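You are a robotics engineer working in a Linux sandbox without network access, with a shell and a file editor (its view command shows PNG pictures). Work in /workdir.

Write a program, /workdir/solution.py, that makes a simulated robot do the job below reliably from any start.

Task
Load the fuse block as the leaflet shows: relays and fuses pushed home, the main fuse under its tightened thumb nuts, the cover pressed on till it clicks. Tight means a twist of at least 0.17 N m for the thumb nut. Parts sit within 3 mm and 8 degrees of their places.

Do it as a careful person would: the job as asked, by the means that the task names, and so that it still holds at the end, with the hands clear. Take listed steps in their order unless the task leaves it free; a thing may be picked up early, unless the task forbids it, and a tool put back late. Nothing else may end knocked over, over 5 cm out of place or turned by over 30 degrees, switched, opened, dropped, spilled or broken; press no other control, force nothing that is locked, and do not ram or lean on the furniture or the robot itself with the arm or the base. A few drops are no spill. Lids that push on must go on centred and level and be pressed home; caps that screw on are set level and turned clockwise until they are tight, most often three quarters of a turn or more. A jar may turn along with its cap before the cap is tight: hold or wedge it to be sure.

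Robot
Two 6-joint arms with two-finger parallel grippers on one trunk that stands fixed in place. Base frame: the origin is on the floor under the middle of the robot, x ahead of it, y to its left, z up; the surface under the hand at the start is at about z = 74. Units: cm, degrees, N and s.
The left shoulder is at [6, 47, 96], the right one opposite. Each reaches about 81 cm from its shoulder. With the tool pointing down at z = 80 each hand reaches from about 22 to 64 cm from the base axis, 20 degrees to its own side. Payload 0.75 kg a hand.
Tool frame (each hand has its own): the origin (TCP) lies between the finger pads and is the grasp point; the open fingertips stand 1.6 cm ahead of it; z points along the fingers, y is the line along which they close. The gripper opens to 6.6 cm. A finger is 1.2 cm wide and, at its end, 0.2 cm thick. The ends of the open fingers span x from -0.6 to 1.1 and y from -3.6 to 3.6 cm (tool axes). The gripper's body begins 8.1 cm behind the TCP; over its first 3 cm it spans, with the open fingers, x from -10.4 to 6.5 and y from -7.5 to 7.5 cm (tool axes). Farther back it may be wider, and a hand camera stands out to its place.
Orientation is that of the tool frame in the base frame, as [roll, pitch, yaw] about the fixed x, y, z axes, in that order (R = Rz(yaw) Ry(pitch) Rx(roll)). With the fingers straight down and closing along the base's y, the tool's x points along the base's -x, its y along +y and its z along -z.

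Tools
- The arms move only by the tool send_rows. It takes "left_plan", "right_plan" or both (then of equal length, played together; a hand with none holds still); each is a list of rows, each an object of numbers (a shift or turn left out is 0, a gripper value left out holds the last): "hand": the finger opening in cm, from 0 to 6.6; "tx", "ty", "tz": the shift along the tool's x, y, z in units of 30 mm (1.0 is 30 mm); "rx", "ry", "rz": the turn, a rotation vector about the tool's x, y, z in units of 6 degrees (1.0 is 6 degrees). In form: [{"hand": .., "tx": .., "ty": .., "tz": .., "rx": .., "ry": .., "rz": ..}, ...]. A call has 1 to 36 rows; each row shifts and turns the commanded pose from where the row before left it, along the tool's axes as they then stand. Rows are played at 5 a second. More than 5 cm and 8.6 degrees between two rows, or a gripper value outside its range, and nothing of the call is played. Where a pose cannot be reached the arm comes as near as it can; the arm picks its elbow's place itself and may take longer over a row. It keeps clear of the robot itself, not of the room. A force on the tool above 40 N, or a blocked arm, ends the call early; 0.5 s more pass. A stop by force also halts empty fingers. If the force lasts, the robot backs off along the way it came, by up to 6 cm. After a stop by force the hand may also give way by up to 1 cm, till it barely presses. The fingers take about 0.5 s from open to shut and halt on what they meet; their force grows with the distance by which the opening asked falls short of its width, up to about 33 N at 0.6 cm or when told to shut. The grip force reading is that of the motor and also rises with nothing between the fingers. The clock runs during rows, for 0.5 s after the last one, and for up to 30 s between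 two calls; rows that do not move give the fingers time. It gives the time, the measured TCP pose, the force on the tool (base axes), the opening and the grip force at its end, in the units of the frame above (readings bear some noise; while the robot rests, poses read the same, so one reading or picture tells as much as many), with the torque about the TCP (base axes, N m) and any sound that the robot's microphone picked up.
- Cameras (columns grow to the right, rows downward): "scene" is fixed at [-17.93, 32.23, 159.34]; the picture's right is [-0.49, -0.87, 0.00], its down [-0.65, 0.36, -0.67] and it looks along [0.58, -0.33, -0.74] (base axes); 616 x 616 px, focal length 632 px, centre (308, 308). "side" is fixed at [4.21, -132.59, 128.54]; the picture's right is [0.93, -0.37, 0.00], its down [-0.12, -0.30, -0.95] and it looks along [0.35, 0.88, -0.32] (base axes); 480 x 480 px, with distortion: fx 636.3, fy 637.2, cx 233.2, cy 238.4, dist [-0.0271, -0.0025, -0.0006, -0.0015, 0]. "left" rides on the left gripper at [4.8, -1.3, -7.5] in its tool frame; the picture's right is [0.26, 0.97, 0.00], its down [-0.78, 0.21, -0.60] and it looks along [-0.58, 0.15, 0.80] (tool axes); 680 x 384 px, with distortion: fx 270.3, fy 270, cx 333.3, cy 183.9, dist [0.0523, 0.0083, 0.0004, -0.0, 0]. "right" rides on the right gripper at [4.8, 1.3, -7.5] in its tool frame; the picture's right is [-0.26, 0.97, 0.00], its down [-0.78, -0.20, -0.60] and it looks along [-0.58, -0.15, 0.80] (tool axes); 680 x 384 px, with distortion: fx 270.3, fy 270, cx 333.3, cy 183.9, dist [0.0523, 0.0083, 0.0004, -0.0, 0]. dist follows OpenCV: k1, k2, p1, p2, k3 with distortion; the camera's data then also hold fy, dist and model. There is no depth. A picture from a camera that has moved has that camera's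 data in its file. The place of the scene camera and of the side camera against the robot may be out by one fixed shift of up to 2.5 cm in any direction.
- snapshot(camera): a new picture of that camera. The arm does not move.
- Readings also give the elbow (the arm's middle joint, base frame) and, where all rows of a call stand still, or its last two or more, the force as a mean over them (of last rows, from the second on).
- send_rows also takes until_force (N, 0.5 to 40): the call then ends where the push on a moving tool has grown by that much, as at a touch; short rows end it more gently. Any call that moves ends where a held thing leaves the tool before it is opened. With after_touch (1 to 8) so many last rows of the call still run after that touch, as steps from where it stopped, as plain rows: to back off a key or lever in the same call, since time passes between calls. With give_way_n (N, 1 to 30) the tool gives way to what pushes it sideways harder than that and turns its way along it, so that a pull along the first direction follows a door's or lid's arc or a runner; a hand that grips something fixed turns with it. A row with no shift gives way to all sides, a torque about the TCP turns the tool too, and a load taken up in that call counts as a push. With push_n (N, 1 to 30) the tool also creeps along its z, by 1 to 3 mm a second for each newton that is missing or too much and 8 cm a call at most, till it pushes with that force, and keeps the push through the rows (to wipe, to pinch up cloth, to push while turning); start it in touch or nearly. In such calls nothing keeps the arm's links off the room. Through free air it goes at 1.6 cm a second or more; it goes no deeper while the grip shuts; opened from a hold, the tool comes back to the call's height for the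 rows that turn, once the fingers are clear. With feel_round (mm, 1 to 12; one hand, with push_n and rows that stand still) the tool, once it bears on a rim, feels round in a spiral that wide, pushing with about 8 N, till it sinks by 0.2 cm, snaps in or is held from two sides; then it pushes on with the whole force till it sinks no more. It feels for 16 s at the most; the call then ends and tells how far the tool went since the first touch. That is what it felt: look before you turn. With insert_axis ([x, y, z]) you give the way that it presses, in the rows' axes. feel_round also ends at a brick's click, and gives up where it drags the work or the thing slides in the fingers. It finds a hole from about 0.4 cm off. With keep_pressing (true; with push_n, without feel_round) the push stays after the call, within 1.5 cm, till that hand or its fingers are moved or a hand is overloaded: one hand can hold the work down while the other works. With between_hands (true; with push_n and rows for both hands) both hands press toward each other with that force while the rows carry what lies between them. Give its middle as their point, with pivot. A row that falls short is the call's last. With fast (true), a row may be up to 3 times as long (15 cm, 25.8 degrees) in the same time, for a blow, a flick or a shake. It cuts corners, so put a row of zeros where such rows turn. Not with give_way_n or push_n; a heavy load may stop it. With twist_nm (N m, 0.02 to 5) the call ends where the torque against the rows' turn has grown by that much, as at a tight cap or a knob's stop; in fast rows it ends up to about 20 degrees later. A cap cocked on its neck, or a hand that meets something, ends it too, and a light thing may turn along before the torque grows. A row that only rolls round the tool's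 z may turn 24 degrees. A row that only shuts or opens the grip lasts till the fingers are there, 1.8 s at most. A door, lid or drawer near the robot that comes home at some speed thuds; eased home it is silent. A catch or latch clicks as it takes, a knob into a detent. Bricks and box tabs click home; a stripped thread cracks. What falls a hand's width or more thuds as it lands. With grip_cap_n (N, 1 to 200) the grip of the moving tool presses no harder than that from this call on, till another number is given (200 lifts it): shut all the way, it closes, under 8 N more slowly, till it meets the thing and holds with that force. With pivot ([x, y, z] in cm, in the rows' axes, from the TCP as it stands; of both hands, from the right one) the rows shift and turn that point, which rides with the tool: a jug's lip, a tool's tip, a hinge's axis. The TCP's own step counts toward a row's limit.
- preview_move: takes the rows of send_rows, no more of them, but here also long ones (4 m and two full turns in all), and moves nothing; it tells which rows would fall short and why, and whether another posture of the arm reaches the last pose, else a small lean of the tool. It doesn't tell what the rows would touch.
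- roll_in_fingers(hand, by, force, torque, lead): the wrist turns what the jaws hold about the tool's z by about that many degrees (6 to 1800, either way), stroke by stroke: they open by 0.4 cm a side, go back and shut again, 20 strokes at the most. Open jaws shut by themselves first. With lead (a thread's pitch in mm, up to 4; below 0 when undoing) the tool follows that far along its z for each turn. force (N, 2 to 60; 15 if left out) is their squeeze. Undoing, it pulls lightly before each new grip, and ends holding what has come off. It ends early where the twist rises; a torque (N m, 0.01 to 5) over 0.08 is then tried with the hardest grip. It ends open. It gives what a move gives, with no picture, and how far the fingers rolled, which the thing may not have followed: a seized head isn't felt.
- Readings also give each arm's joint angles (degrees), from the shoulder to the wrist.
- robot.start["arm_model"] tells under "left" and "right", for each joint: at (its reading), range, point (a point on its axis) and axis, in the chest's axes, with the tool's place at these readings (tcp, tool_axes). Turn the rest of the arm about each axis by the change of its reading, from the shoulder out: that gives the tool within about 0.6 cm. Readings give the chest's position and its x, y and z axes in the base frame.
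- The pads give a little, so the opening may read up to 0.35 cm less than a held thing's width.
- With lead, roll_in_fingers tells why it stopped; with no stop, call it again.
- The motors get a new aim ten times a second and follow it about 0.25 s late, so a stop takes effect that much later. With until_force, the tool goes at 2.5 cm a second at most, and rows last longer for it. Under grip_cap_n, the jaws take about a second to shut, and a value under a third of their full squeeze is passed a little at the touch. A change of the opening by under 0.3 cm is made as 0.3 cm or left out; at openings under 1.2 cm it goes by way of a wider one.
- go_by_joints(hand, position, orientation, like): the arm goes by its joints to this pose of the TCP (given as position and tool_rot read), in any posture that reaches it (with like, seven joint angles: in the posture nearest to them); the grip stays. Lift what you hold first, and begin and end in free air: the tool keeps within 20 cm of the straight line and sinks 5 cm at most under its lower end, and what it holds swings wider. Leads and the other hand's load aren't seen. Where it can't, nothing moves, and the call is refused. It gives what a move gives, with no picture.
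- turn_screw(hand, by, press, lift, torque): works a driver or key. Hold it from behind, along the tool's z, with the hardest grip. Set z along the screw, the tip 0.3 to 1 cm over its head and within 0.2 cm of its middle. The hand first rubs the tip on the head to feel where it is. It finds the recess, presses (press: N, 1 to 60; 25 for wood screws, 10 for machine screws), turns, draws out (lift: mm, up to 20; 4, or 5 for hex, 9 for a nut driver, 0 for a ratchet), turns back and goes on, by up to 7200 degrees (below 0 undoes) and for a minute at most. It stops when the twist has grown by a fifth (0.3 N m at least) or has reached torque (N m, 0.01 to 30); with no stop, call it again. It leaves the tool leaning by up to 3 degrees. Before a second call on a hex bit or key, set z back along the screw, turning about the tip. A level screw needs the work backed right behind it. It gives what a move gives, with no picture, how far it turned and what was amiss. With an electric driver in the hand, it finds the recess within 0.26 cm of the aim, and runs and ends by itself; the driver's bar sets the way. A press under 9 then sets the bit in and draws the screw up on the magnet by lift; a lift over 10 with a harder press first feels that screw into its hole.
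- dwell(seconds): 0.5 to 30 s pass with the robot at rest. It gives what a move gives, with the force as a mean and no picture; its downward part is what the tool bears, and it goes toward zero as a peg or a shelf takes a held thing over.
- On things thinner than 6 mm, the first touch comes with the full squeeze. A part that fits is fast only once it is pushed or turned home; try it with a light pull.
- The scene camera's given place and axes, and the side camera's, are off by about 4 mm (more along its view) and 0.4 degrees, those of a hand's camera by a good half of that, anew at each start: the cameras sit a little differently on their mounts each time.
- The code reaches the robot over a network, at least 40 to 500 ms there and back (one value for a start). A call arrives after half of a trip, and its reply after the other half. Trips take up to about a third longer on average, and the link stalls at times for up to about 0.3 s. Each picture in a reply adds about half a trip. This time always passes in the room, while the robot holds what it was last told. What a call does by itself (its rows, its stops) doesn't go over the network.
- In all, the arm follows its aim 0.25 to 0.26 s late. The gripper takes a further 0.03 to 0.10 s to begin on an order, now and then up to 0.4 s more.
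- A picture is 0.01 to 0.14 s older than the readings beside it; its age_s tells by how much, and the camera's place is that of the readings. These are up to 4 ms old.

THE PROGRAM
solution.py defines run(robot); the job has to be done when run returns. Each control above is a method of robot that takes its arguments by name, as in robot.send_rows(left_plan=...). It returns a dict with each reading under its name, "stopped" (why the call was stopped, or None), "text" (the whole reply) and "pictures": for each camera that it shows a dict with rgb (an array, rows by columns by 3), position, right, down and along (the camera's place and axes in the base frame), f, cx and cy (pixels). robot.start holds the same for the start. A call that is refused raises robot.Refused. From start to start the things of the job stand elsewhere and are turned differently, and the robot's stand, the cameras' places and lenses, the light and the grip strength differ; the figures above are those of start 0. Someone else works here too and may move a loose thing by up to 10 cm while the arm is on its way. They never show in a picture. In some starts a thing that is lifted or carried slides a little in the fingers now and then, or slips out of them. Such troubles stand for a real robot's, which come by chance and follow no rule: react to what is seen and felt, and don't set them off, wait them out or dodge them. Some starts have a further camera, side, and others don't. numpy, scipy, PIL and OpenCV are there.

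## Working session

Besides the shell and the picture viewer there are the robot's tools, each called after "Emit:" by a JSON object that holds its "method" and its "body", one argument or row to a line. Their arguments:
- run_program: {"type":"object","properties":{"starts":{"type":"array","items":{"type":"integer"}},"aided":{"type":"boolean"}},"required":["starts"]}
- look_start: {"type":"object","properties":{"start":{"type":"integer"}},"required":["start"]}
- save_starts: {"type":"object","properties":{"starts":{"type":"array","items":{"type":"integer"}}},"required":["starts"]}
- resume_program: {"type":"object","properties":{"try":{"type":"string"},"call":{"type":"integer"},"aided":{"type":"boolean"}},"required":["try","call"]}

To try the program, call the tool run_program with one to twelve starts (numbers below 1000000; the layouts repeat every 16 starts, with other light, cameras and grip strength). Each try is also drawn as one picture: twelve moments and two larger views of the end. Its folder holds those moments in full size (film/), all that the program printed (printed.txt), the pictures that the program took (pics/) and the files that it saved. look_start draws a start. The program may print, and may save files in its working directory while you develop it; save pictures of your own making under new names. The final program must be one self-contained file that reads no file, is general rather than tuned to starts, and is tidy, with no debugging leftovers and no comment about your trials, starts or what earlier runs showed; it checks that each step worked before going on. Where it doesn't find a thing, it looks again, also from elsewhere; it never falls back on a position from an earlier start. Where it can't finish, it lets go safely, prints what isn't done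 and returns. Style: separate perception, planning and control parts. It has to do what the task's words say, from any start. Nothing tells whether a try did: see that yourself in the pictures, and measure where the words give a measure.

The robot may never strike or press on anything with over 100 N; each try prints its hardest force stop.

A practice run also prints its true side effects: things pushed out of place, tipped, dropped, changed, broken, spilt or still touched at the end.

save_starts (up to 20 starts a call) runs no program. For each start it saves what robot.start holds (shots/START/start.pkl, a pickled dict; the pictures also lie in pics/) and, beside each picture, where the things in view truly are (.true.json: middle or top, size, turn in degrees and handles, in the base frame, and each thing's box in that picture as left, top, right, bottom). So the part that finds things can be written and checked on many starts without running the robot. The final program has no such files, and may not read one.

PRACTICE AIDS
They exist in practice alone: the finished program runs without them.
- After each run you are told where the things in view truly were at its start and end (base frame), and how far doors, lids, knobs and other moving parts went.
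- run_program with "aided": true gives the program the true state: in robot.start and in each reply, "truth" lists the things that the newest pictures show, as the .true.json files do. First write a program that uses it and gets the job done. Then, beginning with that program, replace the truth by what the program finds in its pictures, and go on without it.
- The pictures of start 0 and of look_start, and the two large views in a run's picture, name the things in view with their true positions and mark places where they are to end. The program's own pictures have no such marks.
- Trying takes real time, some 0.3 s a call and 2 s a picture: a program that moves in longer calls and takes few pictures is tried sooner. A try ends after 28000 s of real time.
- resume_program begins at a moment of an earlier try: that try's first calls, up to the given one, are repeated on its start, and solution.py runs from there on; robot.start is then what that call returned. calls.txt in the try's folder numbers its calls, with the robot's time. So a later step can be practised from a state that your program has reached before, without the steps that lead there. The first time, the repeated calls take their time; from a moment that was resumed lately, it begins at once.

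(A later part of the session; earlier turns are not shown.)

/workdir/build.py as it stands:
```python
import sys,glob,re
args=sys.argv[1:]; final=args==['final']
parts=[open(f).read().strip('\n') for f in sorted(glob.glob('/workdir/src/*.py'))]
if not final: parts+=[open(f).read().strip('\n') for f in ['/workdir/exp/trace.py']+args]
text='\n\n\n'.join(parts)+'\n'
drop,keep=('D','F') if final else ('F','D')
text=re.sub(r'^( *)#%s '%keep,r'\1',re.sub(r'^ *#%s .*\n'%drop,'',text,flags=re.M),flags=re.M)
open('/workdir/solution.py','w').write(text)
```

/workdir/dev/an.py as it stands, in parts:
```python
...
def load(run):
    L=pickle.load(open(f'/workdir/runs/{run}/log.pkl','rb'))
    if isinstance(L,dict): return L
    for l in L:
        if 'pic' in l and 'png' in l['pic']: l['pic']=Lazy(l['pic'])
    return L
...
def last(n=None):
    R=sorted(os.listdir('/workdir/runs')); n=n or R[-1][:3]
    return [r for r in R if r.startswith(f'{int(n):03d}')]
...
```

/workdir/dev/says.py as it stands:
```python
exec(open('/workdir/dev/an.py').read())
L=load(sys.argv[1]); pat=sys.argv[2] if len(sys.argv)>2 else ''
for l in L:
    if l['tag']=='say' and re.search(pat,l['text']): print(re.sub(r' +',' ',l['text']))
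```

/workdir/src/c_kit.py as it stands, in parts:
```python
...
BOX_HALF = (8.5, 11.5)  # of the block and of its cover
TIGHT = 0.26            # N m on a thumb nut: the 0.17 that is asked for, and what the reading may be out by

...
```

```bash
cd /workdir && cat > dev/nuts.py <<'E'
exec(open('/workdir/dev/an.py').read())
for r in last(int(sys.argv[1])):
    L=[l['text'] for l in load(r) if l['tag']=='say']; cur=[]; out=[]; z=None; n=0
    for t in L:
        if 'inspect' in t and 'stud' in t and '[' in t: z=float(re.findall(r'-?\d+\.\d+',t)[2])
        if 'stroke 2.35' in t: n+=1
        if 'stroke 1.75' in t:
            a=re.findall(r'\[([^\]]*)\]',t); tw=np.array(a[1].split(),float); lag=np.array(a[2].split(),float)
            cur.append(f"{len(tw)}:{tw.max() if len(tw) else 0:.2f}"+(f"/{lag[-1]-lag.min():.1f}" if len(tw) else ''))
        if 'CHECKPOINT' in t and cur: out.append(f'z{z:+.2f} n{n} '+' '.join(cur[-4:])); cur=[]; n=0
    print(r[-2:],' | '.join(out), [t for t in L if 'heard' in t and 'snap' not in t][:3])
E
python3 dev/nuts.py 32; python3 build.py
```

```text
32  []
33  []
34  []
35  []
37  []
38  []
39  []
40  []
41  []
42  []
43  []
46  []
```

View /workdir/runs/032_start42/film.png

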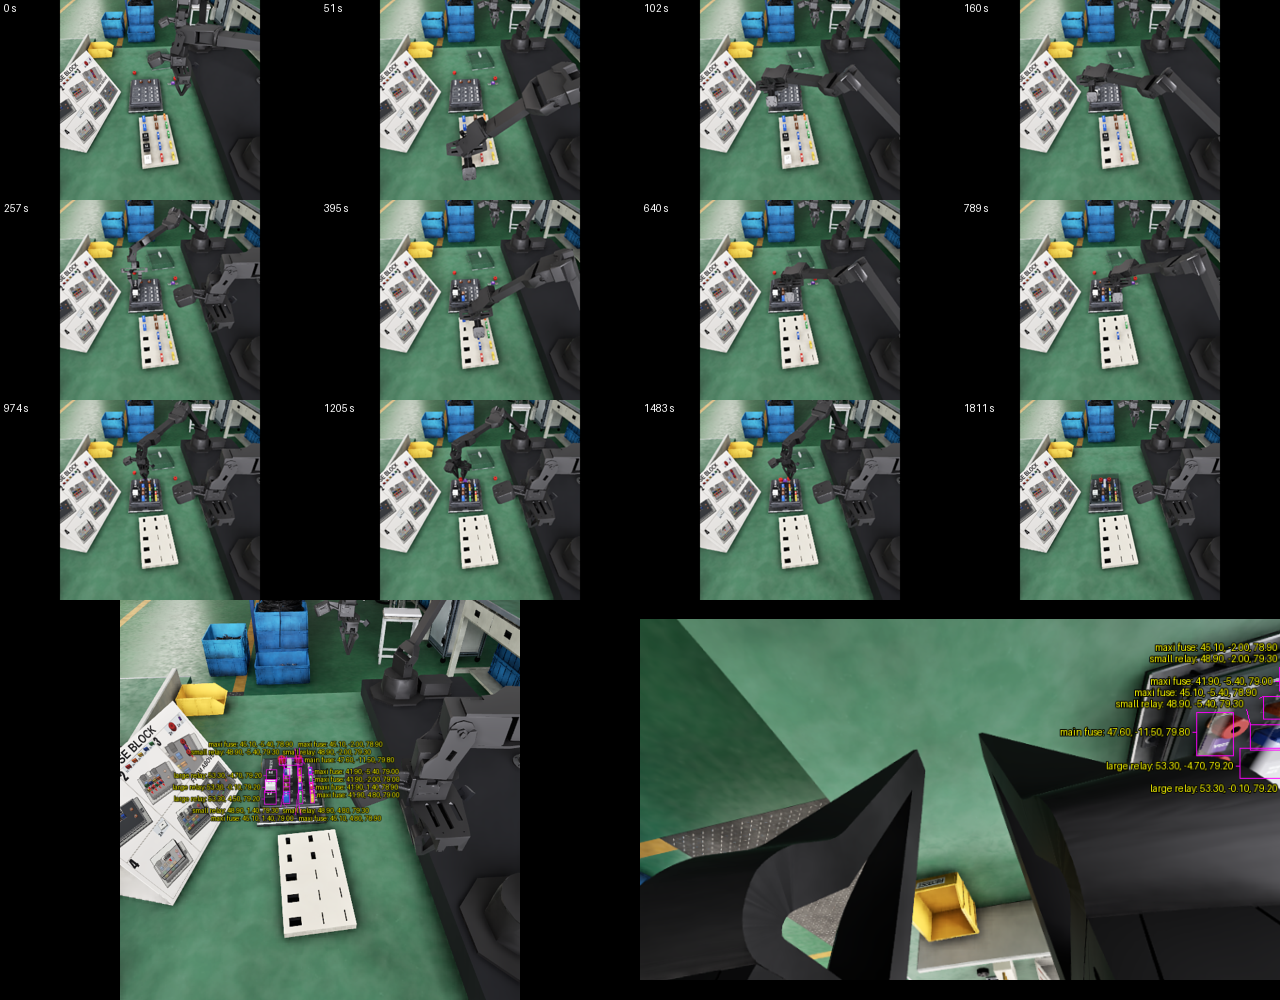

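```bash
cd /workdir && sed -i "s/L=\[l\['text'\] for/L=[re.sub(' +',' ',l['text']) for/" dev/nuts.py && python3 dev/nuts.py 32
```

```text
32 z-0.02 n17 6:0.36/1.2 1:0.31/0.0 1:0.37/0.0 | z-0.01 n17 3:0.37/0.6 3:0.38/1.3 []
33  []
34 z-0.03 n17 4:0.33/0.2 1:0.32/0.0 | z-0.01 n17 2:0.33/0.7 4:0.35/1.5 4:0.36/1.5 []
35 z+0.00 n18 3:0.39/1.1 1:0.33/0.0 | z-0.01 n17 1:0.35/0.0 2:0.47/0.9 []
37 z-0.01 n17 5:0.32/1.1 1:0.31/0.0 1:0.34/0.0 | z-0.00 n17 7:0.38/1.3 1:0.39/0.0 []
38 z-0.04 n17 2:0.37/0.5 2:0.34/0.6 | z+0.02 n17 7:0.42/1.8 1:0.36/0.0 []
39 z-0.03 n18 2:0.39/1.6 2:0.39/1.1 | z-0.01 n17 5:0.47/2.1 5:0.33/1.4 []
40 z-0.05 n17 8:0.39/1.2 1:0.37/0.0 | z-0.03 n17 2:0.32/0.7 2:0.32/0.9 []
41 z-0.02 n17 2:0.31/0.2 2:0.31/1.0 3:0.43/1.6 3:0.35/1.0 | z-0.04 n17 2:0.32/0.0 1:0.32/0.0 []
42 z+0.01 n17 8:0.36/1.2 1:0.40/0.0 | z+0.03 n17 3:0.38/1.0 1:0.35/0.0 []
43  []
46 z-0.03 n18 3:0.35/0.5 1:0.37/0.0 | z-0.06 n17 7:0.33/1.4 1:0.37/0.0 []
```

```bash
cd /workdir && sed -i 's/^TIGHT = 0.26 /TIGHT = 0.28 /' src/c_kit.py && python3 build.py && python3 -c "import ast;ast.parse(open('solution.py').read())"
```

```text
(no output)
```

Emit:
{"method": "run_program", "body": {
  "starts": [49,52,53,54,55,56,58,59,60,61,62,63]
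}}

```text
start 49: the program ran to its end; ended at 1796 s after 1140 calls; force stops 0; side effects: none; picture: runs/034_start49/film.png
truly, at the start (base frame, cm): main fuse middle [51.8, -22.1, 74.7], turned -61.0 degrees; large relay middle [53.3, 36.2, 76.5], turned 83.0 degrees; large relay middle [54.0, 41.7, 76.5], turned 83.0 degrees; large relay middle [52.6, 30.8, 76.5], turned 83.0 degrees; small relay middle [51.9, 25.3, 76.5], turned 83.0 degrees; small relay middle [45.5, 20.6, 76.5], turned 83.0 degrees; small relay middle [46.2, 26.0, 76.5], turned 83.0 degrees; small relay middle [51.3, 19.9, 76.5], turned 83.0 degrees; maxi fuse middle [42.1, 32.1, 76.2], turned 83.0 degrees; maxi fuse middle [47.6, 37.0, 76.2], turned 83.0 degrees; maxi fuse middle [43.5, 43.0, 76.2], turned 83.0 degrees; maxi fuse middle [40.7, 21.2, 76.2], turned 83.0 degrees; maxi fuse middle [42.8, 37.6, 76.2], turned 83.0 degrees; maxi fuse middle [48.2, 42.4, 76.2], turned 83.0 degrees; maxi fuse middle [41.4, 26.6, 76.2], turned 83.0 degrees; maxi fuse middle [46.9, 31.5, 76.2], turned 83.0 degrees
truly, at the end (base frame, cm): main fuse middle [47.8, -11.6, 79.8], turned -90.0 degrees; large relay middle [53.3, 4.5, 79.2], turned 90.0 degrees; large relay middle [53.3, -0.1, 79.2], turned 90.0 degrees; large relay middle [53.3, -4.7, 79.2], turned 89.0 degrees; small relay middle [48.9, 4.8, 79.3], turned 90.0 degrees; small relay middle [48.9, -2.0, 79.3], turned 90.0 degrees; small relay middle [48.9, 1.4, 79.3], turned 90.0 degrees; small relay middle [48.9, -5.4, 79.3], turned 90.0 degrees; maxi fuse middle [45.1, 4.8, 78.9], turned 90.0 degrees; maxi fuse middle [45.1, 1.4, 78.9], turned 90.0 degrees; maxi fuse middle [45.1, -2.0, 78.9], turned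 90.0 degrees; maxi fuse middle [45.1, -5.4, 78.9], turned 90.0 degrees; maxi fuse middle [41.9, 4.8, 79.0], turned 90.0 degrees; maxi fuse middle [41.9, 1.4, 78.9], turned 90.0 degrees; maxi fuse middle [41.9, -2.0, 78.9], turned 90.0 degrees; maxi fuse middle [41.9, -5.4, 78.9], turned 90.0 degrees
The fuse block is loaded and closed.

start 52: the program ran to its end; ended at 1756 s after 1150 calls; force stops 0; side effects: none; picture: runs/034_start52/film.png
truly, at the start (base frame, cm): main fuse middle [48.2, -24.9, 74.7], turned -63.0 degrees; large relay middle [55.8, 31.8, 76.5], turned 81.0 degrees; large relay middle [56.7, 37.2, 76.5], turned 81.0 degrees; large relay middle [54.9, 26.4, 76.5], turned 81.0 degrees; small relay middle [54.1, 20.9, 76.5], turned 81.0 degrees; small relay middle [47.5, 16.4, 76.5], turned 81.0 degrees; small relay middle [48.3, 21.8, 76.5], turned 81.0 degrees; small relay middle [53.2, 15.5, 76.5], turned 81.0 degrees; maxi fuse middle [44.5, 28.0, 76.2], turned 81.0 degrees; maxi fuse middle [50.1, 32.7, 76.2], turned 81.0 degrees; maxi fuse middle [46.2, 38.9, 76.2], turned 81.0 degrees; maxi fuse middle [42.7, 17.2, 76.2], turned 81.0 degrees; maxi fuse middle [45.3, 33.5, 76.2], turned 81.0 degrees; maxi fuse middle [51.0, 38.1, 76.2], turned 81.0 degrees; maxi fuse middle [43.6, 22.6, 76.2], turned 81.0 degrees; maxi fuse middle [49.2, 27.3, 76.2], turned 81.0 degrees
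truly, at the end (base frame, cm): main fuse middle [47.7, -11.4, 79.8], turned -90.0 degrees; large relay middle [53.3, 4.5, 79.2], turned 90.0 degrees; large relay middle [53.3, -0.1, 79.2], turned 90.0 degrees; large relay middle [53.3, -4.7, 79.2], turned 90.0 degrees; small relay middle [48.9, 4.8, 79.3], turned 90.0 degrees; small relay middle [48.9, -2.0, 79.3], turned 90.0 degrees; small relay middle [48.9, 1.4, 79.3], turned 90.0 degrees; small relay middle [48.9, -5.4, 79.3], turned 90.0 degrees; maxi fuse middle [45.1, 4.8, 79.0], turned 90.0 degrees; maxi fuse middle [45.1, 1.4, 79.0], turned 90.0 degrees; maxi fuse middle [45.1, -2.0, 79.0], turned 90.0 degrees; maxi fuse middle [45.1, -5.4, 79.0], turned 90.0 degrees; maxi fuse middle [41.9, 4.8, 78.9], turned 90.0 degrees; maxi fuse middle [41.9, 1.4, 79.1], turned 90.0 degrees; maxi fuse middle [41.9, -2.0, 79.0], turned 90.0 degrees; maxi fuse middle [41.9, -5.4, 79.0], turned 90.0 degrees
The fuse block is loaded and closed.

start 53: the program ran to its end; ended at 1639 s after 996 calls; force stops 7, the hardest at 43 N; side effects: none; picture: runs/034_start53/film.png
truly, at the start (base frame, cm): main fuse middle [33.1, -10.9, 74.7], turned -63.0 degrees; large relay middle [60.5, 35.6, 76.5], turned 82.0 degrees; large relay middle [61.3, 41.0, 76.5], turned 82.0 degrees; large relay middle [59.7, 30.1, 76.5], turned 82.0 degrees; small relay middle [58.9, 24.7, 76.5], turned 82.0 degrees; small relay middle [52.4, 20.1, 76.5], turned 82.0 degrees; small relay middle [53.2, 25.5, 76.5], turned 82.0 degrees; small relay middle [58.1, 19.2, 76.5], turned 82.0 degrees; maxi fuse middle [49.2, 31.7, 76.2], turned 82.0 degrees; maxi fuse middle [54.8, 36.4, 76.2], turned 82.0 degrees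; maxi fuse middle [50.8, 42.5, 76.2], turned 82.0 degrees; maxi fuse middle [47.6, 20.8, 76.2], turned 82.0 degrees; maxi fuse middle [50.0, 37.1, 76.2], turned 82.0 degrees; maxi fuse middle [55.6, 41.9, 76.2], turned 82.0 degrees; maxi fuse middle [48.4, 26.2, 76.2], turned 82.0 degrees; maxi fuse middle [54.0, 31.0, 76.2], turned 82.0 degrees
truly, at the end (base frame, cm): main fuse middle [47.8, -11.4, 79.8], turned -90.0 degrees; large relay middle [53.3, 4.5, 79.3], turned 90.0 degrees; large relay middle [53.3, -0.1, 79.2], turned 90.0 degrees; large relay middle [53.3, -4.7, 79.2], turned 90.0 degrees; small relay middle [48.9, 4.8, 79.3], turned 90.0 degrees; small relay middle [48.9, -2.0, 79.3], turned 90.0 degrees; small relay middle [48.9, 1.4, 79.3], turned 90.0 degrees; small relay middle [48.9, -5.4, 79.3], turned 90.0 degrees; maxi fuse middle [45.1, 4.8, 78.9], turned 90.0 degrees; maxi fuse middle [45.1, 1.4, 79.0], turned 90.0 degrees; maxi fuse middle [45.1, -2.0, 79.0], turned 90.0 degrees; maxi fuse middle [45.1, -5.4, 79.0], turned 90.0 degrees; maxi fuse middle [41.9, 4.8, 79.0], turned 90.0 degrees; maxi fuse middle [41.9, 1.4, 79.0], turned 90.0 degrees; maxi fuse middle [41.9, -2.0, 79.0], turned 90.0 degrees; maxi fuse middle [41.9, -5.4, 79.0], turned 90.0 degrees
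Trying again: the thumb nut has slipped out of the fingers.
Trying again: the thumb nut doesn't go into its place.
Stopped: the thumb nut doesn't go into its place. Not done: the nut on the far stud; tightening the nut on the far stud; the nut on the near stud; tightening the nut on the near stud; the cover.

start 54: the program ran to its end; ended at 1929 s after 1187 calls; force stops 0; side effects: none; picture: runs/034_start54/film.png
truly, at the start (base frame, cm): main fuse middle [31.5, -12.6, 74.7], turned -75.0 degrees; large relay middle [49.3, 31.1, 76.5], turned 69.0 degrees; large relay middle [51.2, 36.3, 76.5], turned 69.0 degrees; large relay middle [47.3, 26.0, 76.5], turned 69.0 degrees; small relay middle [45.3, 20.9, 76.5], turned 69.0 degrees; small relay middle [37.9, 17.8, 76.5], turned 69.0 degrees; small relay middle [39.9, 23.0, 76.5], turned 69.0 degrees; small relay middle [43.3, 15.7, 76.5], turned 69.0 degrees; maxi fuse middle [37.4, 29.8, 76.2], turned 69.0 degrees; maxi fuse middle [43.8, 33.2, 76.2], turned 69.0 degrees; maxi fuse middle [41.3, 40.1, 76.2], turned 69.0 degrees; maxi fuse middle [33.4, 19.6, 76.2], turned 69.0 degrees; maxi fuse middle [39.4, 35.0, 76.2], turned 69.0 degrees; maxi fuse middle [45.8, 38.4, 76.2], turned 69.0 degrees; maxi fuse middle [35.4, 24.7, 76.2], turned 69.0 degrees; maxi fuse middle [41.9, 28.1, 76.2], turned 69.0 degrees
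truly, at the end (base frame, cm): main fuse middle [47.8, -11.6, 79.8], turned -90.0 degrees; large relay middle [53.3, 4.5, 79.2], turned 90.0 degrees; large relay middle [53.3, -0.1, 79.2], turned 90.0 degrees; large relay middle [53.3, -4.7, 79.2], turned 90.0 degrees; small relay middle [48.9, 4.8, 79.3], turned 90.0 degrees; small relay middle [48.9, -2.0, 79.3], turned 90.0 degrees; small relay middle [48.9, 1.4, 79.3], turned 90.0 degrees; small relay middle [48.9, -5.4, 79.3], turned 90.0 degrees; maxi fuse middle [45.1, 4.8, 78.9], turned 90.0 degrees; maxi fuse middle [45.1, 1.4, 79.0], turned 90.0 degrees; maxi fuse middle [45.1, -2.0, 78.9], turned 90.0 degrees; maxi fuse middle [45.1, -5.4, 78.9], turned 90.0 degrees; maxi fuse middle [41.9, 4.8, 79.0], turned 90.0 degrees; maxi fuse middle [41.9, 1.4, 78.9], turned 90.0 degrees; maxi fuse middle [41.9, -2.0, 79.0], turned 90.0 degrees; maxi fuse middle [41.9, -5.4, 78.9], turned 90.0 degrees
The fuse block is loaded and closed.

start 55: the program ran to its end; ended at 1455 s after 1009 calls; force stops 9, the hardest at 42 N; side effects: none; picture: runs/034_start55/film.png
truly, at the start (base frame, cm): main fuse middle [38.1, -23.4, 74.7], turned -78.0 degrees; large relay middle [57.8, 34.0, 76.5], turned 107.0 degrees; large relay middle [56.1, 39.3, 76.5], turned 107.0 degrees; large relay middle [59.4, 28.8, 76.5], turned 107.0 degrees; small relay middle [61.0, 23.5, 76.5], turned 107.0 degrees; small relay middle [57.1, 16.6, 76.5], turned 107.0 degrees; small relay middle [55.4, 21.8, 76.5], turned 107.0 degrees; small relay middle [62.6, 18.3, 76.5], turned 107.0 degrees; maxi fuse middle [49.2, 25.7, 76.2], turned 107.0 degrees; maxi fuse middle [52.2, 32.3, 76.2], turned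 107.0 degrees; maxi fuse middle [46.0, 36.2, 76.2], turned 107.0 degrees; maxi fuse middle [52.5, 15.2, 76.2], turned 107.0 degrees; maxi fuse middle [47.6, 30.9, 76.2], turned 107.0 degrees; maxi fuse middle [50.6, 37.6, 76.2], turned 107.0 degrees; maxi fuse middle [50.9, 20.4, 76.2], turned 107.0 degrees; maxi fuse middle [53.8, 27.1, 76.2], turned 107.0 degrees
truly, at the end (base frame, cm): main fuse middle [47.7, -11.5, 79.8], turned -90.0 degrees; large relay middle [53.3, 4.5, 79.2], turned 90.0 degrees; large relay middle [53.4, -0.1, 79.2], turned 90.0 degrees; large relay middle [53.4, -4.7, 79.2], turned 90.0 degrees; small relay middle [48.9, 4.8, 79.3], turned 90.0 degrees; small relay middle [49.0, -2.0, 79.3], turned 90.0 degrees; small relay middle [48.9, 1.4, 79.3], turned 90.0 degrees; small relay middle [49.0, -5.4, 79.3], turned 91.0 degrees; maxi fuse middle [45.1, 4.8, 79.1], turned 90.0 degrees; maxi fuse middle [45.2, 1.4, 79.0], turned 90.0 degrees; maxi fuse middle [45.2, -2.0, 79.0], turned 90.0 degrees; maxi fuse middle [45.2, -5.4, 79.0], turned 90.0 degrees; maxi fuse middle [41.9, 4.8, 79.0], turned 90.0 degrees; maxi fuse middle [42.0, 1.4, 78.9], turned 90.0 degrees; maxi fuse middle [42.0, -2.0, 78.9], turned 90.0 degrees; maxi fuse middle [42.0, -5.4, 78.9], turned 90.0 degrees
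Trying again: the thumb nut has slipped out of the fingers.
Trying again: the thumb nut doesn't go into its place.
Stopped: the thumb nut doesn't go into its place. Not done: the nut on the far stud; tightening the nut on the far stud; the nut on the near stud; tightening the nut on the near stud; the cover.

start 56: the simulator could not run this start; take another

start 58: the simulator could not run this start; take another

start 59: the program ran to its end; ended at 1855 s after 1186 calls; force stops 3, the hardest at 42 N; side effects: none; picture: runs/034_start59/film.png
truly, at the start (base frame, cm): main fuse middle [39.0, -24.8, 74.7], turned -107.0 degrees; large relay middle [51.6, 31.7, 76.5], turned 93.0 degrees; large relay middle [51.3, 37.2, 76.5], turned 93.0 degrees; large relay middle [51.9, 26.2, 76.5], turned 93.0 degrees; small relay middle [52.3, 20.7, 76.5], turned 93.0 degrees; small relay middle [46.8, 14.9, 76.5], turned 93.0 degrees; small relay middle [46.5, 20.4, 76.5], turned 93.0 degrees; small relay middle [52.6, 15.2, 76.5], turned 93.0 degrees; maxi fuse middle [41.4, 25.6, 76.2], turned 93.0 degrees; maxi fuse middle [45.8, 31.4, 76.2], turned 93.0 degrees; maxi fuse middle [40.7, 36.6, 76.2], turned 93.0 degrees; maxi fuse middle [42.0, 14.6, 76.2], turned 93.0 degrees; maxi fuse middle [41.0, 31.1, 76.2], turned 93.0 degrees; maxi fuse middle [45.5, 36.9, 76.2], turned 93.0 degrees; maxi fuse middle [41.7, 20.1, 76.2], turned 93.0 degrees; maxi fuse middle [46.1, 25.9, 76.2], turned 93.0 degrees
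truly, at the end (base frame, cm): main fuse middle [47.6, -11.5, 79.8], turned -91.0 degrees; large relay middle [53.3, 4.5, 79.2], turned 90.0 degrees; large relay middle [53.3, -0.1, 79.2], turned 90.0 degrees; large relay middle [53.3, -4.7, 79.2], turned 90.0 degrees; small relay middle [48.9, 4.8, 79.3], turned 90.0 degrees; small relay middle [48.9, -2.0, 79.3], turned 90.0 degrees; small relay middle [48.9, 1.4, 79.3], turned 90.0 degrees; small relay middle [48.9, -5.4, 79.3], turned 90.0 degrees; maxi fuse middle [45.1, 4.8, 79.0], turned 90.0 degrees; maxi fuse middle [45.1, 1.4, 78.9], turned 90.0 degrees; maxi fuse middle [45.1, -2.0, 78.9], turned 90.0 degrees; maxi fuse middle [45.1, -5.4, 78.9], turned 90.0 degrees; maxi fuse middle [41.9, 4.9, 79.0], turned 90.0 degrees; maxi fuse middle [41.9, 1.4, 79.0], turned 90.0 degrees; maxi fuse middle [41.9, -2.0, 79.0], turned 90.0 degrees; maxi fuse middle [41.9, -5.4, 79.0], turned 90.0 degrees
The fuse block is loaded and closed.

start 60: the program ran to its end; ended at 1738 s after 1168 calls; force stops 3, the hardest at 40 N; side effects: none; picture: runs/034_start60/film.png
truly, at the start (base frame, cm): main fuse middle [41.2, -20.8, 74.7], turned -94.0 degrees; large relay middle [45.9, 38.3, 76.5], turned 114.0 degrees; large relay middle [43.6, 43.3, 76.5], turned 114.0 degrees; large relay middle [48.1, 33.3, 76.5], turned 114.0 degrees; small relay middle [50.3, 28.2, 76.5], turned 114.0 degrees; small relay middle [47.2, 20.9, 76.5], turned 114.0 degrees; small relay middle [45.0, 25.9, 76.5], turned 114.0 degrees; small relay middle [52.5, 23.2, 76.5], turned 114.0 degrees; maxi fuse middle [38.4, 29.0, 76.2], turned 114.0 degrees; maxi fuse middle [40.6, 36.0, 76.2], turned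 114.0 degrees; maxi fuse middle [34.0, 39.0, 76.2], turned 114.0 degrees; maxi fuse middle [42.9, 18.9, 76.2], turned 114.0 degrees; maxi fuse middle [36.2, 34.0, 76.2], turned 114.0 degrees; maxi fuse middle [38.3, 41.0, 76.2], turned 114.0 degrees; maxi fuse middle [40.6, 24.0, 76.2], turned 114.0 degrees; maxi fuse middle [42.8, 30.9, 76.2], turned 114.0 degrees
truly, at the end (base frame, cm): main fuse middle [47.6, -11.5, 79.8], turned -90.0 degrees; large relay middle [53.3, 4.5, 79.2], turned 90.0 degrees; large relay middle [53.3, -0.1, 79.2], turned 90.0 degrees; large relay middle [53.3, -4.7, 79.2], turned 90.0 degrees; small relay middle [48.9, 4.8, 79.3], turned 90.0 degrees; small relay middle [48.9, -2.0, 79.3], turned 90.0 degrees; small relay middle [48.9, 1.4, 79.3], turned 90.0 degrees; small relay middle [48.9, -5.4, 79.3], turned 90.0 degrees; maxi fuse middle [45.1, 4.8, 79.0], turned 90.0 degrees; maxi fuse middle [45.1, 1.4, 78.9], turned 90.0 degrees; maxi fuse middle [45.1, -2.0, 78.9], turned 90.0 degrees; maxi fuse middle [45.1, -5.4, 79.0], turned 90.0 degrees; maxi fuse middle [41.9, 4.8, 78.9], turned 90.0 degrees; maxi fuse middle [41.9, 1.4, 79.0], turned 90.0 degrees; maxi fuse middle [41.9, -2.0, 79.0], turned 90.0 degrees; maxi fuse middle [41.9, -5.4, 79.0], turned 90.0 degrees
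The fuse block is loaded and closed.

start 61: the program ran to its end; ended at 1721 s after 1162 calls; force stops 0; side effects: none; picture: runs/034_start61/film.png
truly, at the start (base frame, cm): main fuse middle [30.0, -10.9, 74.7], turned -107.0 degrees; large relay middle [43.3, 36.5, 76.5], turned 117.0 degrees; large relay middle [40.8, 41.4, 76.5], turned 117.0 degrees; large relay middle [45.7, 31.6, 76.5], turned 117.0 degrees; small relay middle [48.2, 26.7, 76.5], turned 117.0 degrees; small relay middle [45.6, 19.2, 76.5], turned 117.0 degrees; small relay middle [43.1, 24.1, 76.5], turned 117.0 degrees; small relay middle [50.7, 21.8, 76.5], turned 117.0 degrees; maxi fuse middle [36.3, 26.8, 76.2], turned 117.0 degrees; maxi fuse middle [38.1, 33.9, 76.2], turned 117.0 degrees; maxi fuse middle [31.3, 36.6, 76.2], turned 117.0 degrees; maxi fuse middle [41.3, 17.0, 76.2], turned 117.0 degrees; maxi fuse middle [33.8, 31.7, 76.2], turned 117.0 degrees; maxi fuse middle [35.6, 38.8, 76.2], turned 117.0 degrees; maxi fuse middle [38.8, 21.9, 76.2], turned 117.0 degrees; maxi fuse middle [40.6, 29.0, 76.2], turned 117.0 degrees
truly, at the end (base frame, cm): main fuse middle [47.7, -11.5, 79.8], turned -90.0 degrees; large relay middle [53.3, 4.5, 79.2], turned 90.0 degrees; large relay middle [53.3, -0.1, 79.2], turned 90.0 degrees; large relay middle [53.3, -4.7, 79.2], turned 90.0 degrees; small relay middle [48.9, 4.8, 79.3], turned 90.0 degrees; small relay middle [48.9, -2.0, 79.3], turned 90.0 degrees; small relay middle [48.9, 1.4, 79.3], turned 90.0 degrees; small relay middle [48.9, -5.4, 79.3], turned 90.0 degrees; maxi fuse middle [45.1, 4.8, 78.9], turned 90.0 degrees; maxi fuse middle [45.1, 1.4, 79.0], turned 90.0 degrees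; maxi fuse middle [45.1, -2.0, 78.9], turned 90.0 degrees; maxi fuse middle [45.1, -5.4, 79.1], turned 90.0 degrees; maxi fuse middle [41.9, 4.8, 79.0], turned 90.0 degrees; maxi fuse middle [41.9, 1.4, 79.0], turned 90.0 degrees; maxi fuse middle [41.9, -2.0, 79.0], turned 90.0 degrees; maxi fuse middle [41.9, -5.4, 79.0], turned 90.0 degrees
The fuse block is loaded and closed.

start 62: the program ran to its end; ended at 1614 s after 1127 calls; force stops 0; side effects: none; picture: runs/034_start62/film.png
truly, at the start (base frame, cm): main fuse middle [53.8, -26.7, 74.7], turned -81.0 degrees; large relay middle [43.6, 34.3, 76.5], turned 95.0 degrees; large relay middle [43.1, 39.8, 76.5], turned 95.0 degrees; large relay middle [44.1, 28.9, 76.5], turned 95.0 degrees; small relay middle [44.6, 23.4, 76.5], turned 95.0 degrees; small relay middle [39.3, 17.4, 76.5], turned 95.0 degrees; small relay middle [38.8, 22.9, 76.5], turned 95.0 degrees; small relay middle [45.1, 17.9, 76.5], turned 95.0 degrees; maxi fuse middle [33.6, 27.9, 76.2], turned 95.0 degrees; maxi fuse middle [37.9, 33.8, 76.2], turned 95.0 degrees; maxi fuse middle [32.6, 38.9, 76.2], turned 95.0 degrees; maxi fuse middle [34.6, 17.0, 76.2], turned 95.0 degrees; maxi fuse middle [33.1, 33.4, 76.2], turned 95.0 degrees; maxi fuse middle [37.4, 39.3, 76.2], turned 95.0 degrees; maxi fuse middle [34.1, 22.4, 76.2], turned 95.0 degrees; maxi fuse middle [38.4, 28.3, 76.2], turned 95.0 degrees
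truly, at the end (base frame, cm): main fuse middle [47.7, -11.6, 79.8], turned -90.0 degrees; large relay middle [53.3, 4.5, 79.2], turned 90.0 degrees; large relay middle [53.3, -0.1, 79.2], turned 90.0 degrees; large relay middle [53.3, -4.7, 79.2], turned 90.0 degrees; small relay middle [48.9, 4.8, 79.3], turned 90.0 degrees; small relay middle [48.9, -2.0, 79.2], turned 90.0 degrees; small relay middle [48.9, 1.4, 79.4], turned 90.0 degrees; small relay middle [48.9, -5.4, 79.3], turned 90.0 degrees; maxi fuse middle [45.1, 4.8, 79.0], turned 90.0 degrees; maxi fuse middle [45.1, 1.4, 79.0], turned 90.0 degrees; maxi fuse middle [45.1, -2.0, 79.0], turned 90.0 degrees; maxi fuse middle [45.1, -5.4, 78.9], turned 90.0 degrees; maxi fuse middle [41.9, 4.8, 79.0], turned 90.0 degrees; maxi fuse middle [41.9, 1.4, 78.9], turned 90.0 degrees; maxi fuse middle [41.9, -2.0, 79.0], turned 90.0 degrees; maxi fuse middle [41.9, -5.4, 78.9], turned 90.0 degrees
The fuse block is loaded and closed.

start 63: the program ran to its end; ended at 1753 s after 1167 calls; force stops 0; side effects: none; picture: runs/034_start63/film.png
truly, at the start (base frame, cm): main fuse middle [30.9, -20.7, 74.7], turned -112.0 degrees; large relay middle [54.2, 36.0, 76.5], turned 100.0 degrees; large relay middle [53.3, 41.5, 76.5], turned 100.0 degrees; large relay middle [55.1, 30.6, 76.5], turned 100.0 degrees; small relay middle [56.0, 25.2, 76.5], turned 100.0 degrees; small relay middle [51.2, 18.8, 76.5], turned 100.0 degrees; small relay middle [50.3, 24.2, 76.5], turned 100.0 degrees; small relay middle [57.0, 19.8, 76.5], turned 100.0 degrees; maxi fuse middle [44.7, 28.9, 76.2], turned 100.0 degrees; maxi fuse middle [48.5, 35.1, 76.2], turned 100.0 degrees; maxi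 fuse middle [42.9, 39.7, 76.2], turned 100.0 degrees; maxi fuse middle [46.5, 18.0, 76.2], turned 100.0 degrees; maxi fuse middle [43.8, 34.3, 76.2], turned 100.0 degrees; maxi fuse middle [47.6, 40.5, 76.2], turned 100.0 degrees; maxi fuse middle [45.6, 23.4, 76.2], turned 100.0 degrees; maxi fuse middle [49.4, 29.7, 76.2], turned 100.0 degrees
truly, at the end (base frame, cm): main fuse middle [47.6, -11.5, 79.8], turned -91.0 degrees; large relay middle [53.3, 4.5, 79.2], turned 90.0 degrees; large relay middle [53.3, -0.1, 79.2], turned 90.0 degrees; large relay middle [53.3, -4.7, 79.2], turned 90.0 degrees; small relay middle [48.9, 4.8, 79.3], turned 90.0 degrees; small relay middle [48.9, -2.0, 79.3], turned 90.0 degrees; small relay middle [48.9, 1.4, 79.2], turned 90.0 degrees; small relay middle [48.9, -5.4, 79.3], turned 90.0 degrees; maxi fuse middle [45.1, 4.8, 79.0], turned 90.0 degrees; maxi fuse middle [45.1, 1.4, 78.9], turned 90.0 degrees; maxi fuse middle [45.1, -2.0, 79.0], turned 90.0 degrees; maxi fuse middle [45.1, -5.4, 79.0], turned 90.0 degrees; maxi fuse middle [41.9, 4.8, 78.9], turned 90.0 degrees; maxi fuse middle [41.9, 1.4, 79.0], turned 90.0 degrees; maxi fuse middle [41.9, -2.0, 79.0], turned 90.0 degrees; maxi fuse middle [41.9, -5.4, 79.0], turned 90.0 degrees
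The fuse block is loaded and closed.
```

```bash
cd /workdir; for s in 53 55; do echo == $s; python3 dev/says.py 034_start$s | sed -n '/CHECKPOINT 5 /,$p' | cut -c1-125 | head -62; done
```

```text
== 53
CHECKPOINT 5 684 1039.40
found thumb nut [ 41.82 -29.58 0.16] from [ 44.00 -27.00]
take thumb nut gap 2.35 off [-0.01 0.07 0.05 -0.07 0.55 0.36] lean 0.00
 bring [-0.09 -0.05 2.34 0.09 0.00 0.27] F -0.60 
 line_up [-0.00 -0.10 1.79 -0.19 -0.07 0.17] F -2.20 
 line_up [ 0.00 -0.05 1.19 0.01 -0.01 0.03] F 4.20 
 rub [ 0.00 0.00] [ 0.04 0.07 0.71 0.41 -0.11 -0.09] 8.30
 enter [ 0.05 0.04 0.70 0.15 -0.07 -0.07] F 0.60 
 pull 0.30 -21.80
RETRY the thumb nut has slipped out of the fingers
found thumb nut [ 51.86 -22.50 -0.25] from [ 44.00 -27.00]
take thumb nut gap 2.35 off [-0.01 0.05 0.11 -0.26 0.37 -0.25] lean 0.00
 bring [-0.14 0.00 2.74 -0.32 0.34 0.18] F 0.90 
 line_up [-0.19 -0.14 2.73 -0.69 0.39 -0.05] F 13.20 
 SLID [-0.03 0.03 0.26 0.00 0.09 -0.00]
 line_up [-0.26 -0.33 2.59 -1.00 0.48 -0.10] F 23.20 
 BLOCKED
survey right [48.44 -4.19 0.68] [ 0.40 -0.15 -0.26 -0.62 -1.86 1.06]
 bring [ 0.01 0.24 2.69 -0.04 -0.14 0.14] F 3.20 
 line_up [-0.02 0.12 2.68 -0.22 0.37 -0.06] F 13.70 
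 SLID [-0.00 0.07 0.39 0.04 0.04 -0.00]
 line_up [-0.14 -0.25 2.63 -1.28 0.51 0.04] F 23.70 
 BLOCKED
survey right [48.44 -4.20 0.65] [ 0.37 -0.17 -0.26 -0.31 -1.96 1.17]
 bring [-0.05 0.04 2.96 -0.01 0.26 0.18] F 0.00 
 line_up [-0.22 -0.31 2.72 -0.32 0.23 -0.13] F 9.00 
 STOP stopped in row 8 (right hand): the force on the tool passed its limit at 42 N (t
 line_up [-0.32 -0.32 2.72 -1.05 0.33 -0.07] F -1.70 stop 
 BLOCKED
survey right [48.44 -4.20 0.63] [ 0.43 -0.13 -0.24 -0.57 -1.86 0.88]
 bring [ 0.03 -0.10 2.75 0.11 -0.32 0.31] F 0.30 
 line_up [-0.05 -0.26 2.73 -0.87 0.22 -0.00] F 2.70 
 line_up [-0.13 -0.44 2.69 -1.03 0.42 -0.31] F 36.60 
 BLOCKED
survey right [48.43 -4.20 0.54] [ 0.37 -0.13 -0.25 -0.61 -2.20 1.23]
 bring [-0.09 -0.02 2.69 -0.11 -0.26 0.09] F 0.50 
 line_up [-0.11 -0.04 2.68 -0.86 0.25 0.18] F 12.50 
 line_up [-0.12 -0.10 2.68 -1.42 0.39 -0.09] F 28.80 
 BLOCKED
survey right [48.43 -4.20 0.52] [ 0.40 -0.15 -0.25 -0.47 -2.09 1.24]
 bring [-0.10 -0.06 2.70 0.13 -0.11 0.08] F 0.40 
 line_up [-0.18 -0.19 2.68 -0.31 0.06 0.13] F 12.80 
 line_up [-0.30 -0.61 2.67 -1.25 0.52 -0.11] F 28.60 
 BLOCKED
survey right [48.43 -4.20 0.46] [ 0.41 -0.16 -0.24 -0.43 -2.00 1.22]
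 bring [ 0.03 0.12 2.75 0.16 0.04 0.05] F 0.90 
 line_up [-0.07 -0.17 2.70 -0.38 0.17 -0.15] F 11.20 
 STOP stopped in row 6 (right hand): the force on the tool passed its limit at 40 N (t
 line_up [-0.13 -0.21 2.73 -0.68 0.30 0.07] F -1.70 stop 
 BLOCKED
survey right [48.43 -4.20 0.44] [ 0.40 -0.12 -0.26 -0.54 -2.05 1.04]
 bring [ 0.05 0.15 3.01 0.15 0.11 -0.14] F 2.00 
 line_up [-0.14 -0.41 2.71 -1.15 0.35 0.13] F 18.10 
 STOP stopped in row 6 (right hand): the force on the tool passed its limit at 43 N (t
 line_up [-0.19 -0.44 2.71 -1.42 0.44 0.16] F -1.80 stop 
 BLOCKED
survey right [48.43 -4.20 0.43] [ 0.40 -0.13 -0.25 -0.52 -2.07 1.12]
 bring [-0.18 -0.03 2.72 -0.21 -0.15 -0.03] F 0.30 
RETRY the thumb nut doesn't go into its place
 bring [ 0.05 0.01 2.83 -0.08 0.22 0.06] F 0.90 
 line_up [-0.00 -0.18 2.70 -0.49 0.30 0.05] F 12.60 
 line_up [-0.05 -0.46 2.71 -1.17 0.23 0.09] F 30.00 
== 55
CHECKPOINT 5 657 856.00
found thumb nut [ 39.83 -26.88 0.08] from [ 44.00 -27.00]
take thumb nut gap 2.35 off [-0.00 0.08 -0.09 0.17 0.24 1.25] lean 0.00
 bring [ 0.09 0.16 2.44 0.14 -0.06 -0.28] F -1.70 
 line_up [-0.10 -0.16 1.87 -0.39 0.51 -0.01] F 2.80 
 line_up [ 0.05 0.01 1.29 -0.13 -0.17 0.07] F 4.60 
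 rub [ 0.00 0.00] [ 0.06 0.07 0.99 0.15 -0.28 -0.25] 8.50
 rub [-0.28 0.00] [ 0.07 0.05 0.99 0.26 -0.37 -0.05] 9.10
 rub [ 0.23 0.16] [ 0.09 0.11 0.97 0.17 -0.27 0.05] 0.80
 rub [-0.09 -0.27] [ 0.07 0.05 1.00 0.75 -0.48 -0.19] 7.50
 rub [-0.09 0.27] [ 0.07 0.07 0.97 0.17 -0.17 0.05] 2.60
 rub [ 0.23 -0.16] [ 0.06 0.05 1.00 0.57 -0.27 0.13] 6.30
 pull 1.22 -4.10
 line_up [-0.13 -0.13 1.84 -0.46 0.19 -0.05] F -2.50 
 line_up [ 0.10 0.07 0.84 -0.30 0.04 -0.04] F -4.40 
 rub [ 0.00 0.12] [ 0.09 0.06 1.06 0.01 0.15 0.04] 9.60
 rub [-0.10 0.38] [ 0.08 0.10 1.06 -0.28 0.26 0.26] -0.60
 rub [ 0.23 -0.04] [ 0.09 0.03 1.09 0.10 -0.06 -0.07] 2.90
 rub [-0.28 0.11] [ 0.07 0.04 1.08 0.12 -0.04 0.23] 8.10
 rub [ 0.22 0.29] [ 0.09 0.06 1.05 -0.49 -0.05 0.17] -0.50
 rub [-0.08 -0.15] [ 0.07 0.03 1.08 0.02 -0.24 0.24] 5.40
 pull 1.01 -7.70
 line_up [ 0.05 0.06 1.49 0.46 -0.20 0.07] F 2.00 
 line_up [-0.03 -0.18 1.42 -0.04 0.10 -0.41] F -1.30 
 rub [ 0.00 -0.12] [ 0.06 -0.13 1.15 -0.10 0.23 0.30] 9.20
 rub [ 0.21 0.06] [ 0.10 -0.06 1.11 -0.41 0.31 0.02] 0.90
 rub [-0.07 -0.39] [ 0.09 -0.12 1.12 0.20 -0.08 0.18] 6.80
 rub [-0.10 0.14] [ 0.10 -0.08 1.10 -0.08 -0.07 0.49] 0.50
 rub [ 0.24 -0.27] [ 0.09 -0.11 1.12 0.10 -0.08 0.18] 5.80
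 rub [-0.28 -0.14] [ 0.08 -0.13 1.12 0.12 -0.16 0.58] 7.30
 pull 1.07 -6.80
 line_up [-0.20 0.19 1.72 0.32 0.30 0.33] F -2.80 
 line_up [-0.12 0.03 1.52 0.07 0.24 0.03] F 3.60 
 rub [ 0.00 0.00] [ 0.09 0.08 0.86 0.27 0.04 0.02] 9.20
 enter [ 0.09 0.04 0.79 -0.05 0.09 -0.27] F 5.30 
RETRY the thumb nut has slipped out of the fingers
found thumb nut [ 55.20 -24.97 -0.23] from [ 44.00 -27.00]
take thumb nut gap 2.35 off [-0.00 0.14 -0.13 0.16 0.34 0.28] lean 0.00
 bring [-0.14 0.12 2.76 -0.15 0.62 0.13] F 1.10 
 line_up [-0.22 -0.19 2.73 -0.90 0.69 -0.26] F 10.50 
 line_up [-0.27 -0.39 2.63 -0.87 0.50 0.14] F 23.20 
 BLOCKED
survey right [47.68 -3.71 -0.77] [-0.52 0.73 -0.24 -0.21 -3.92 -0.91]
 bring [ 0.00 0.15 2.68 -0.09 0.03 -0.21] F 1.90 
 line_up [-0.07 -0.10 2.73 -0.21 0.24 -0.12] F 13.10 
 SLID [-0.03 -0.08 0.59 -0.06 0.03 -0.00]
 line_up [-0.15 -0.35 2.54 -1.00 0.52 0.33] F 26.80 
 BLOCKED
survey right [47.68 -3.71 -0.78] [-0.52 0.69 -0.22 -0.24 -3.93 -0.99]
 bring [ 0.01 0.13 2.86 -0.20 0.10 0.26] F 1.30 
 line_up [-0.11 -0.27 2.69 -0.82 0.31 0.13] F 10.50 
 line_up [-0.21 -0.62 2.71 -1.53 0.33 0.17] F 23.40 
 BLOCKED
survey right [47.68 -3.71 -0.83] [-0.47 0.70 -0.20 -0.13 -3.87 -1.02]
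 bring [ 0.01 0.02 2.75 -0.10 0.10 -0.21] F -1.20 
 line_up [-0.04 -0.12 2.72 -0.73 0.31 -0.18] F 13.60 
 line_up [-0.14 -0.37 2.72 -1.22 0.44 0.16] F 25.30 
 BLOCKED
survey right [47.68 -3.71 -0.83] [-0.53 0.70 -0.20 -0.26 -3.95 -1.07]
 bring [-0.05 0.15 2.73 0.10 0.06 0.23] F 0.20 
 line_up [-0.09 0.02 2.72 -0.81 0.12 -0.13] F 11.60 
 STOP stopped in row 7 (right hand): the force on the tool passed its limit at 40 N (t
```

```bash
cd /workdir && for s in 49 52 53 54 55 59 60 61 62 63; do echo == $s; python3 dev/says.py 034_start$s 'LOST|SLID|RETRY|STOP|BLOCKED|unseen|regained|OUT OF' | cut -c1-60 | uniq -c | head -12; done; python3 dev/nuts.py 34
```

```text
== 49
== 52
      1 LOST thumb nut
== 53
      1 RETRY the thumb nut has slipped out of the fingers
      1  SLID [-0.03 0.03 0.26 0.00 0.09 -0.00]
      1  BLOCKED
      1  SLID [-0.00 0.07 0.39 0.04 0.04 -0.00]
      1  BLOCKED
      1  STOP stopped in row 8 (right hand): the force on the tool p
      4  BLOCKED
      1  STOP stopped in row 6 (right hand): the force on the tool p
      1  BLOCKED
      1  STOP stopped in row 6 (right hand): the force on the tool p
      1  BLOCKED
      1 RETRY the thumb nut doesn't go into its place
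== 54
== 55
      1 RETRY the thumb nut has slipped out of the fingers
      1  BLOCKED
      1  SLID [-0.03 -0.08 0.59 -0.06 0.03 -0.00]
      3  BLOCKED
      1  STOP stopped in row 7 (right hand): the force on the tool p
      1  BLOCKED
      1  STOP stopped in row 7 (right hand): the force on the tool p
      1  BLOCKED
      1  STOP stopped in row 8 (right hand): the force on the tool p
      1  BLOCKED
      1  STOP stopped in row 8 (right hand): the force on the tool p
      1  BLOCKED
== 59
      1  STOP stopped in row 4 (left hand): the force on the tool pa
      1  STOP stopped in row 3 (left hand): the force on the tool pa
      1  STOP stopped in row 5 (left hand): the force on the tool pa
== 60
      2  STOP stopped in row 4 (left hand): the force on the tool pa
      1  STOP stopped in row 5 (left hand): the force on the tool pa
      1 LOST tray
== 61
== 62
== 63
      1  unseen in hand
49 z+0.05 n17 2:0.34/0.8 2:0.35/0.7 3:0.39/1.5 | z+0.03 n17 5:0.37/1.5 5:0.33/1.3 []
52 z+0.01 n17 7:0.35/0.9 1:0.36/0.0 | z+0.01 n18 8:0.38/1.4 1:0.39/0.0 []
53  []
54 z-0.02 n16 10:0.26/1.6 1:0.32/0.0 2:0.36/0.1 3:0.41/2.3 | z-0.02 n17 2:0.45/0.5 3:0.51/1.5 []
55  []
56 z+0.00 n16 10:0.07/0.2 10:0.03/0.1 8:0.41/1.9 2:0.39/0.9 []
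58 z+0.03 n17 1:0.34/0.0 2:0.45/0.8 1:0.39/0.0 | z+0.01 n17 1:0.43/0.0 1:0.36/0.0 []
59 z-0.06 n17 5:0.47/1.5 5:0.36/0.8 | z+0.02 n17 3:0.37/0.9 1:0.39/0.0 []
60 z-0.07 n17 6:0.35/1.2 1:0.38/0.0 | z-0.07 n17 5:0.37/1.3 5:0.35/0.9 []
61 z+0.03 n17 6:0.33/1.0 2:0.34/0.1 1:0.42/0.0 | z+0.03 n17 9:0.41/1.7 2:0.50/0.8 []
62 z-0.03 n17 2:0.38/0.4 3:0.40/1.2 | z-0.01 n17 9:0.44/1.7 2:0.38/0.7 []
63 z-0.06 n17 1:0.33/0.0 7:0.39/1.2 1:0.41/0.0 | z-0.00 n17 6:0.38/1.6 6:0.39/1.4 []
```

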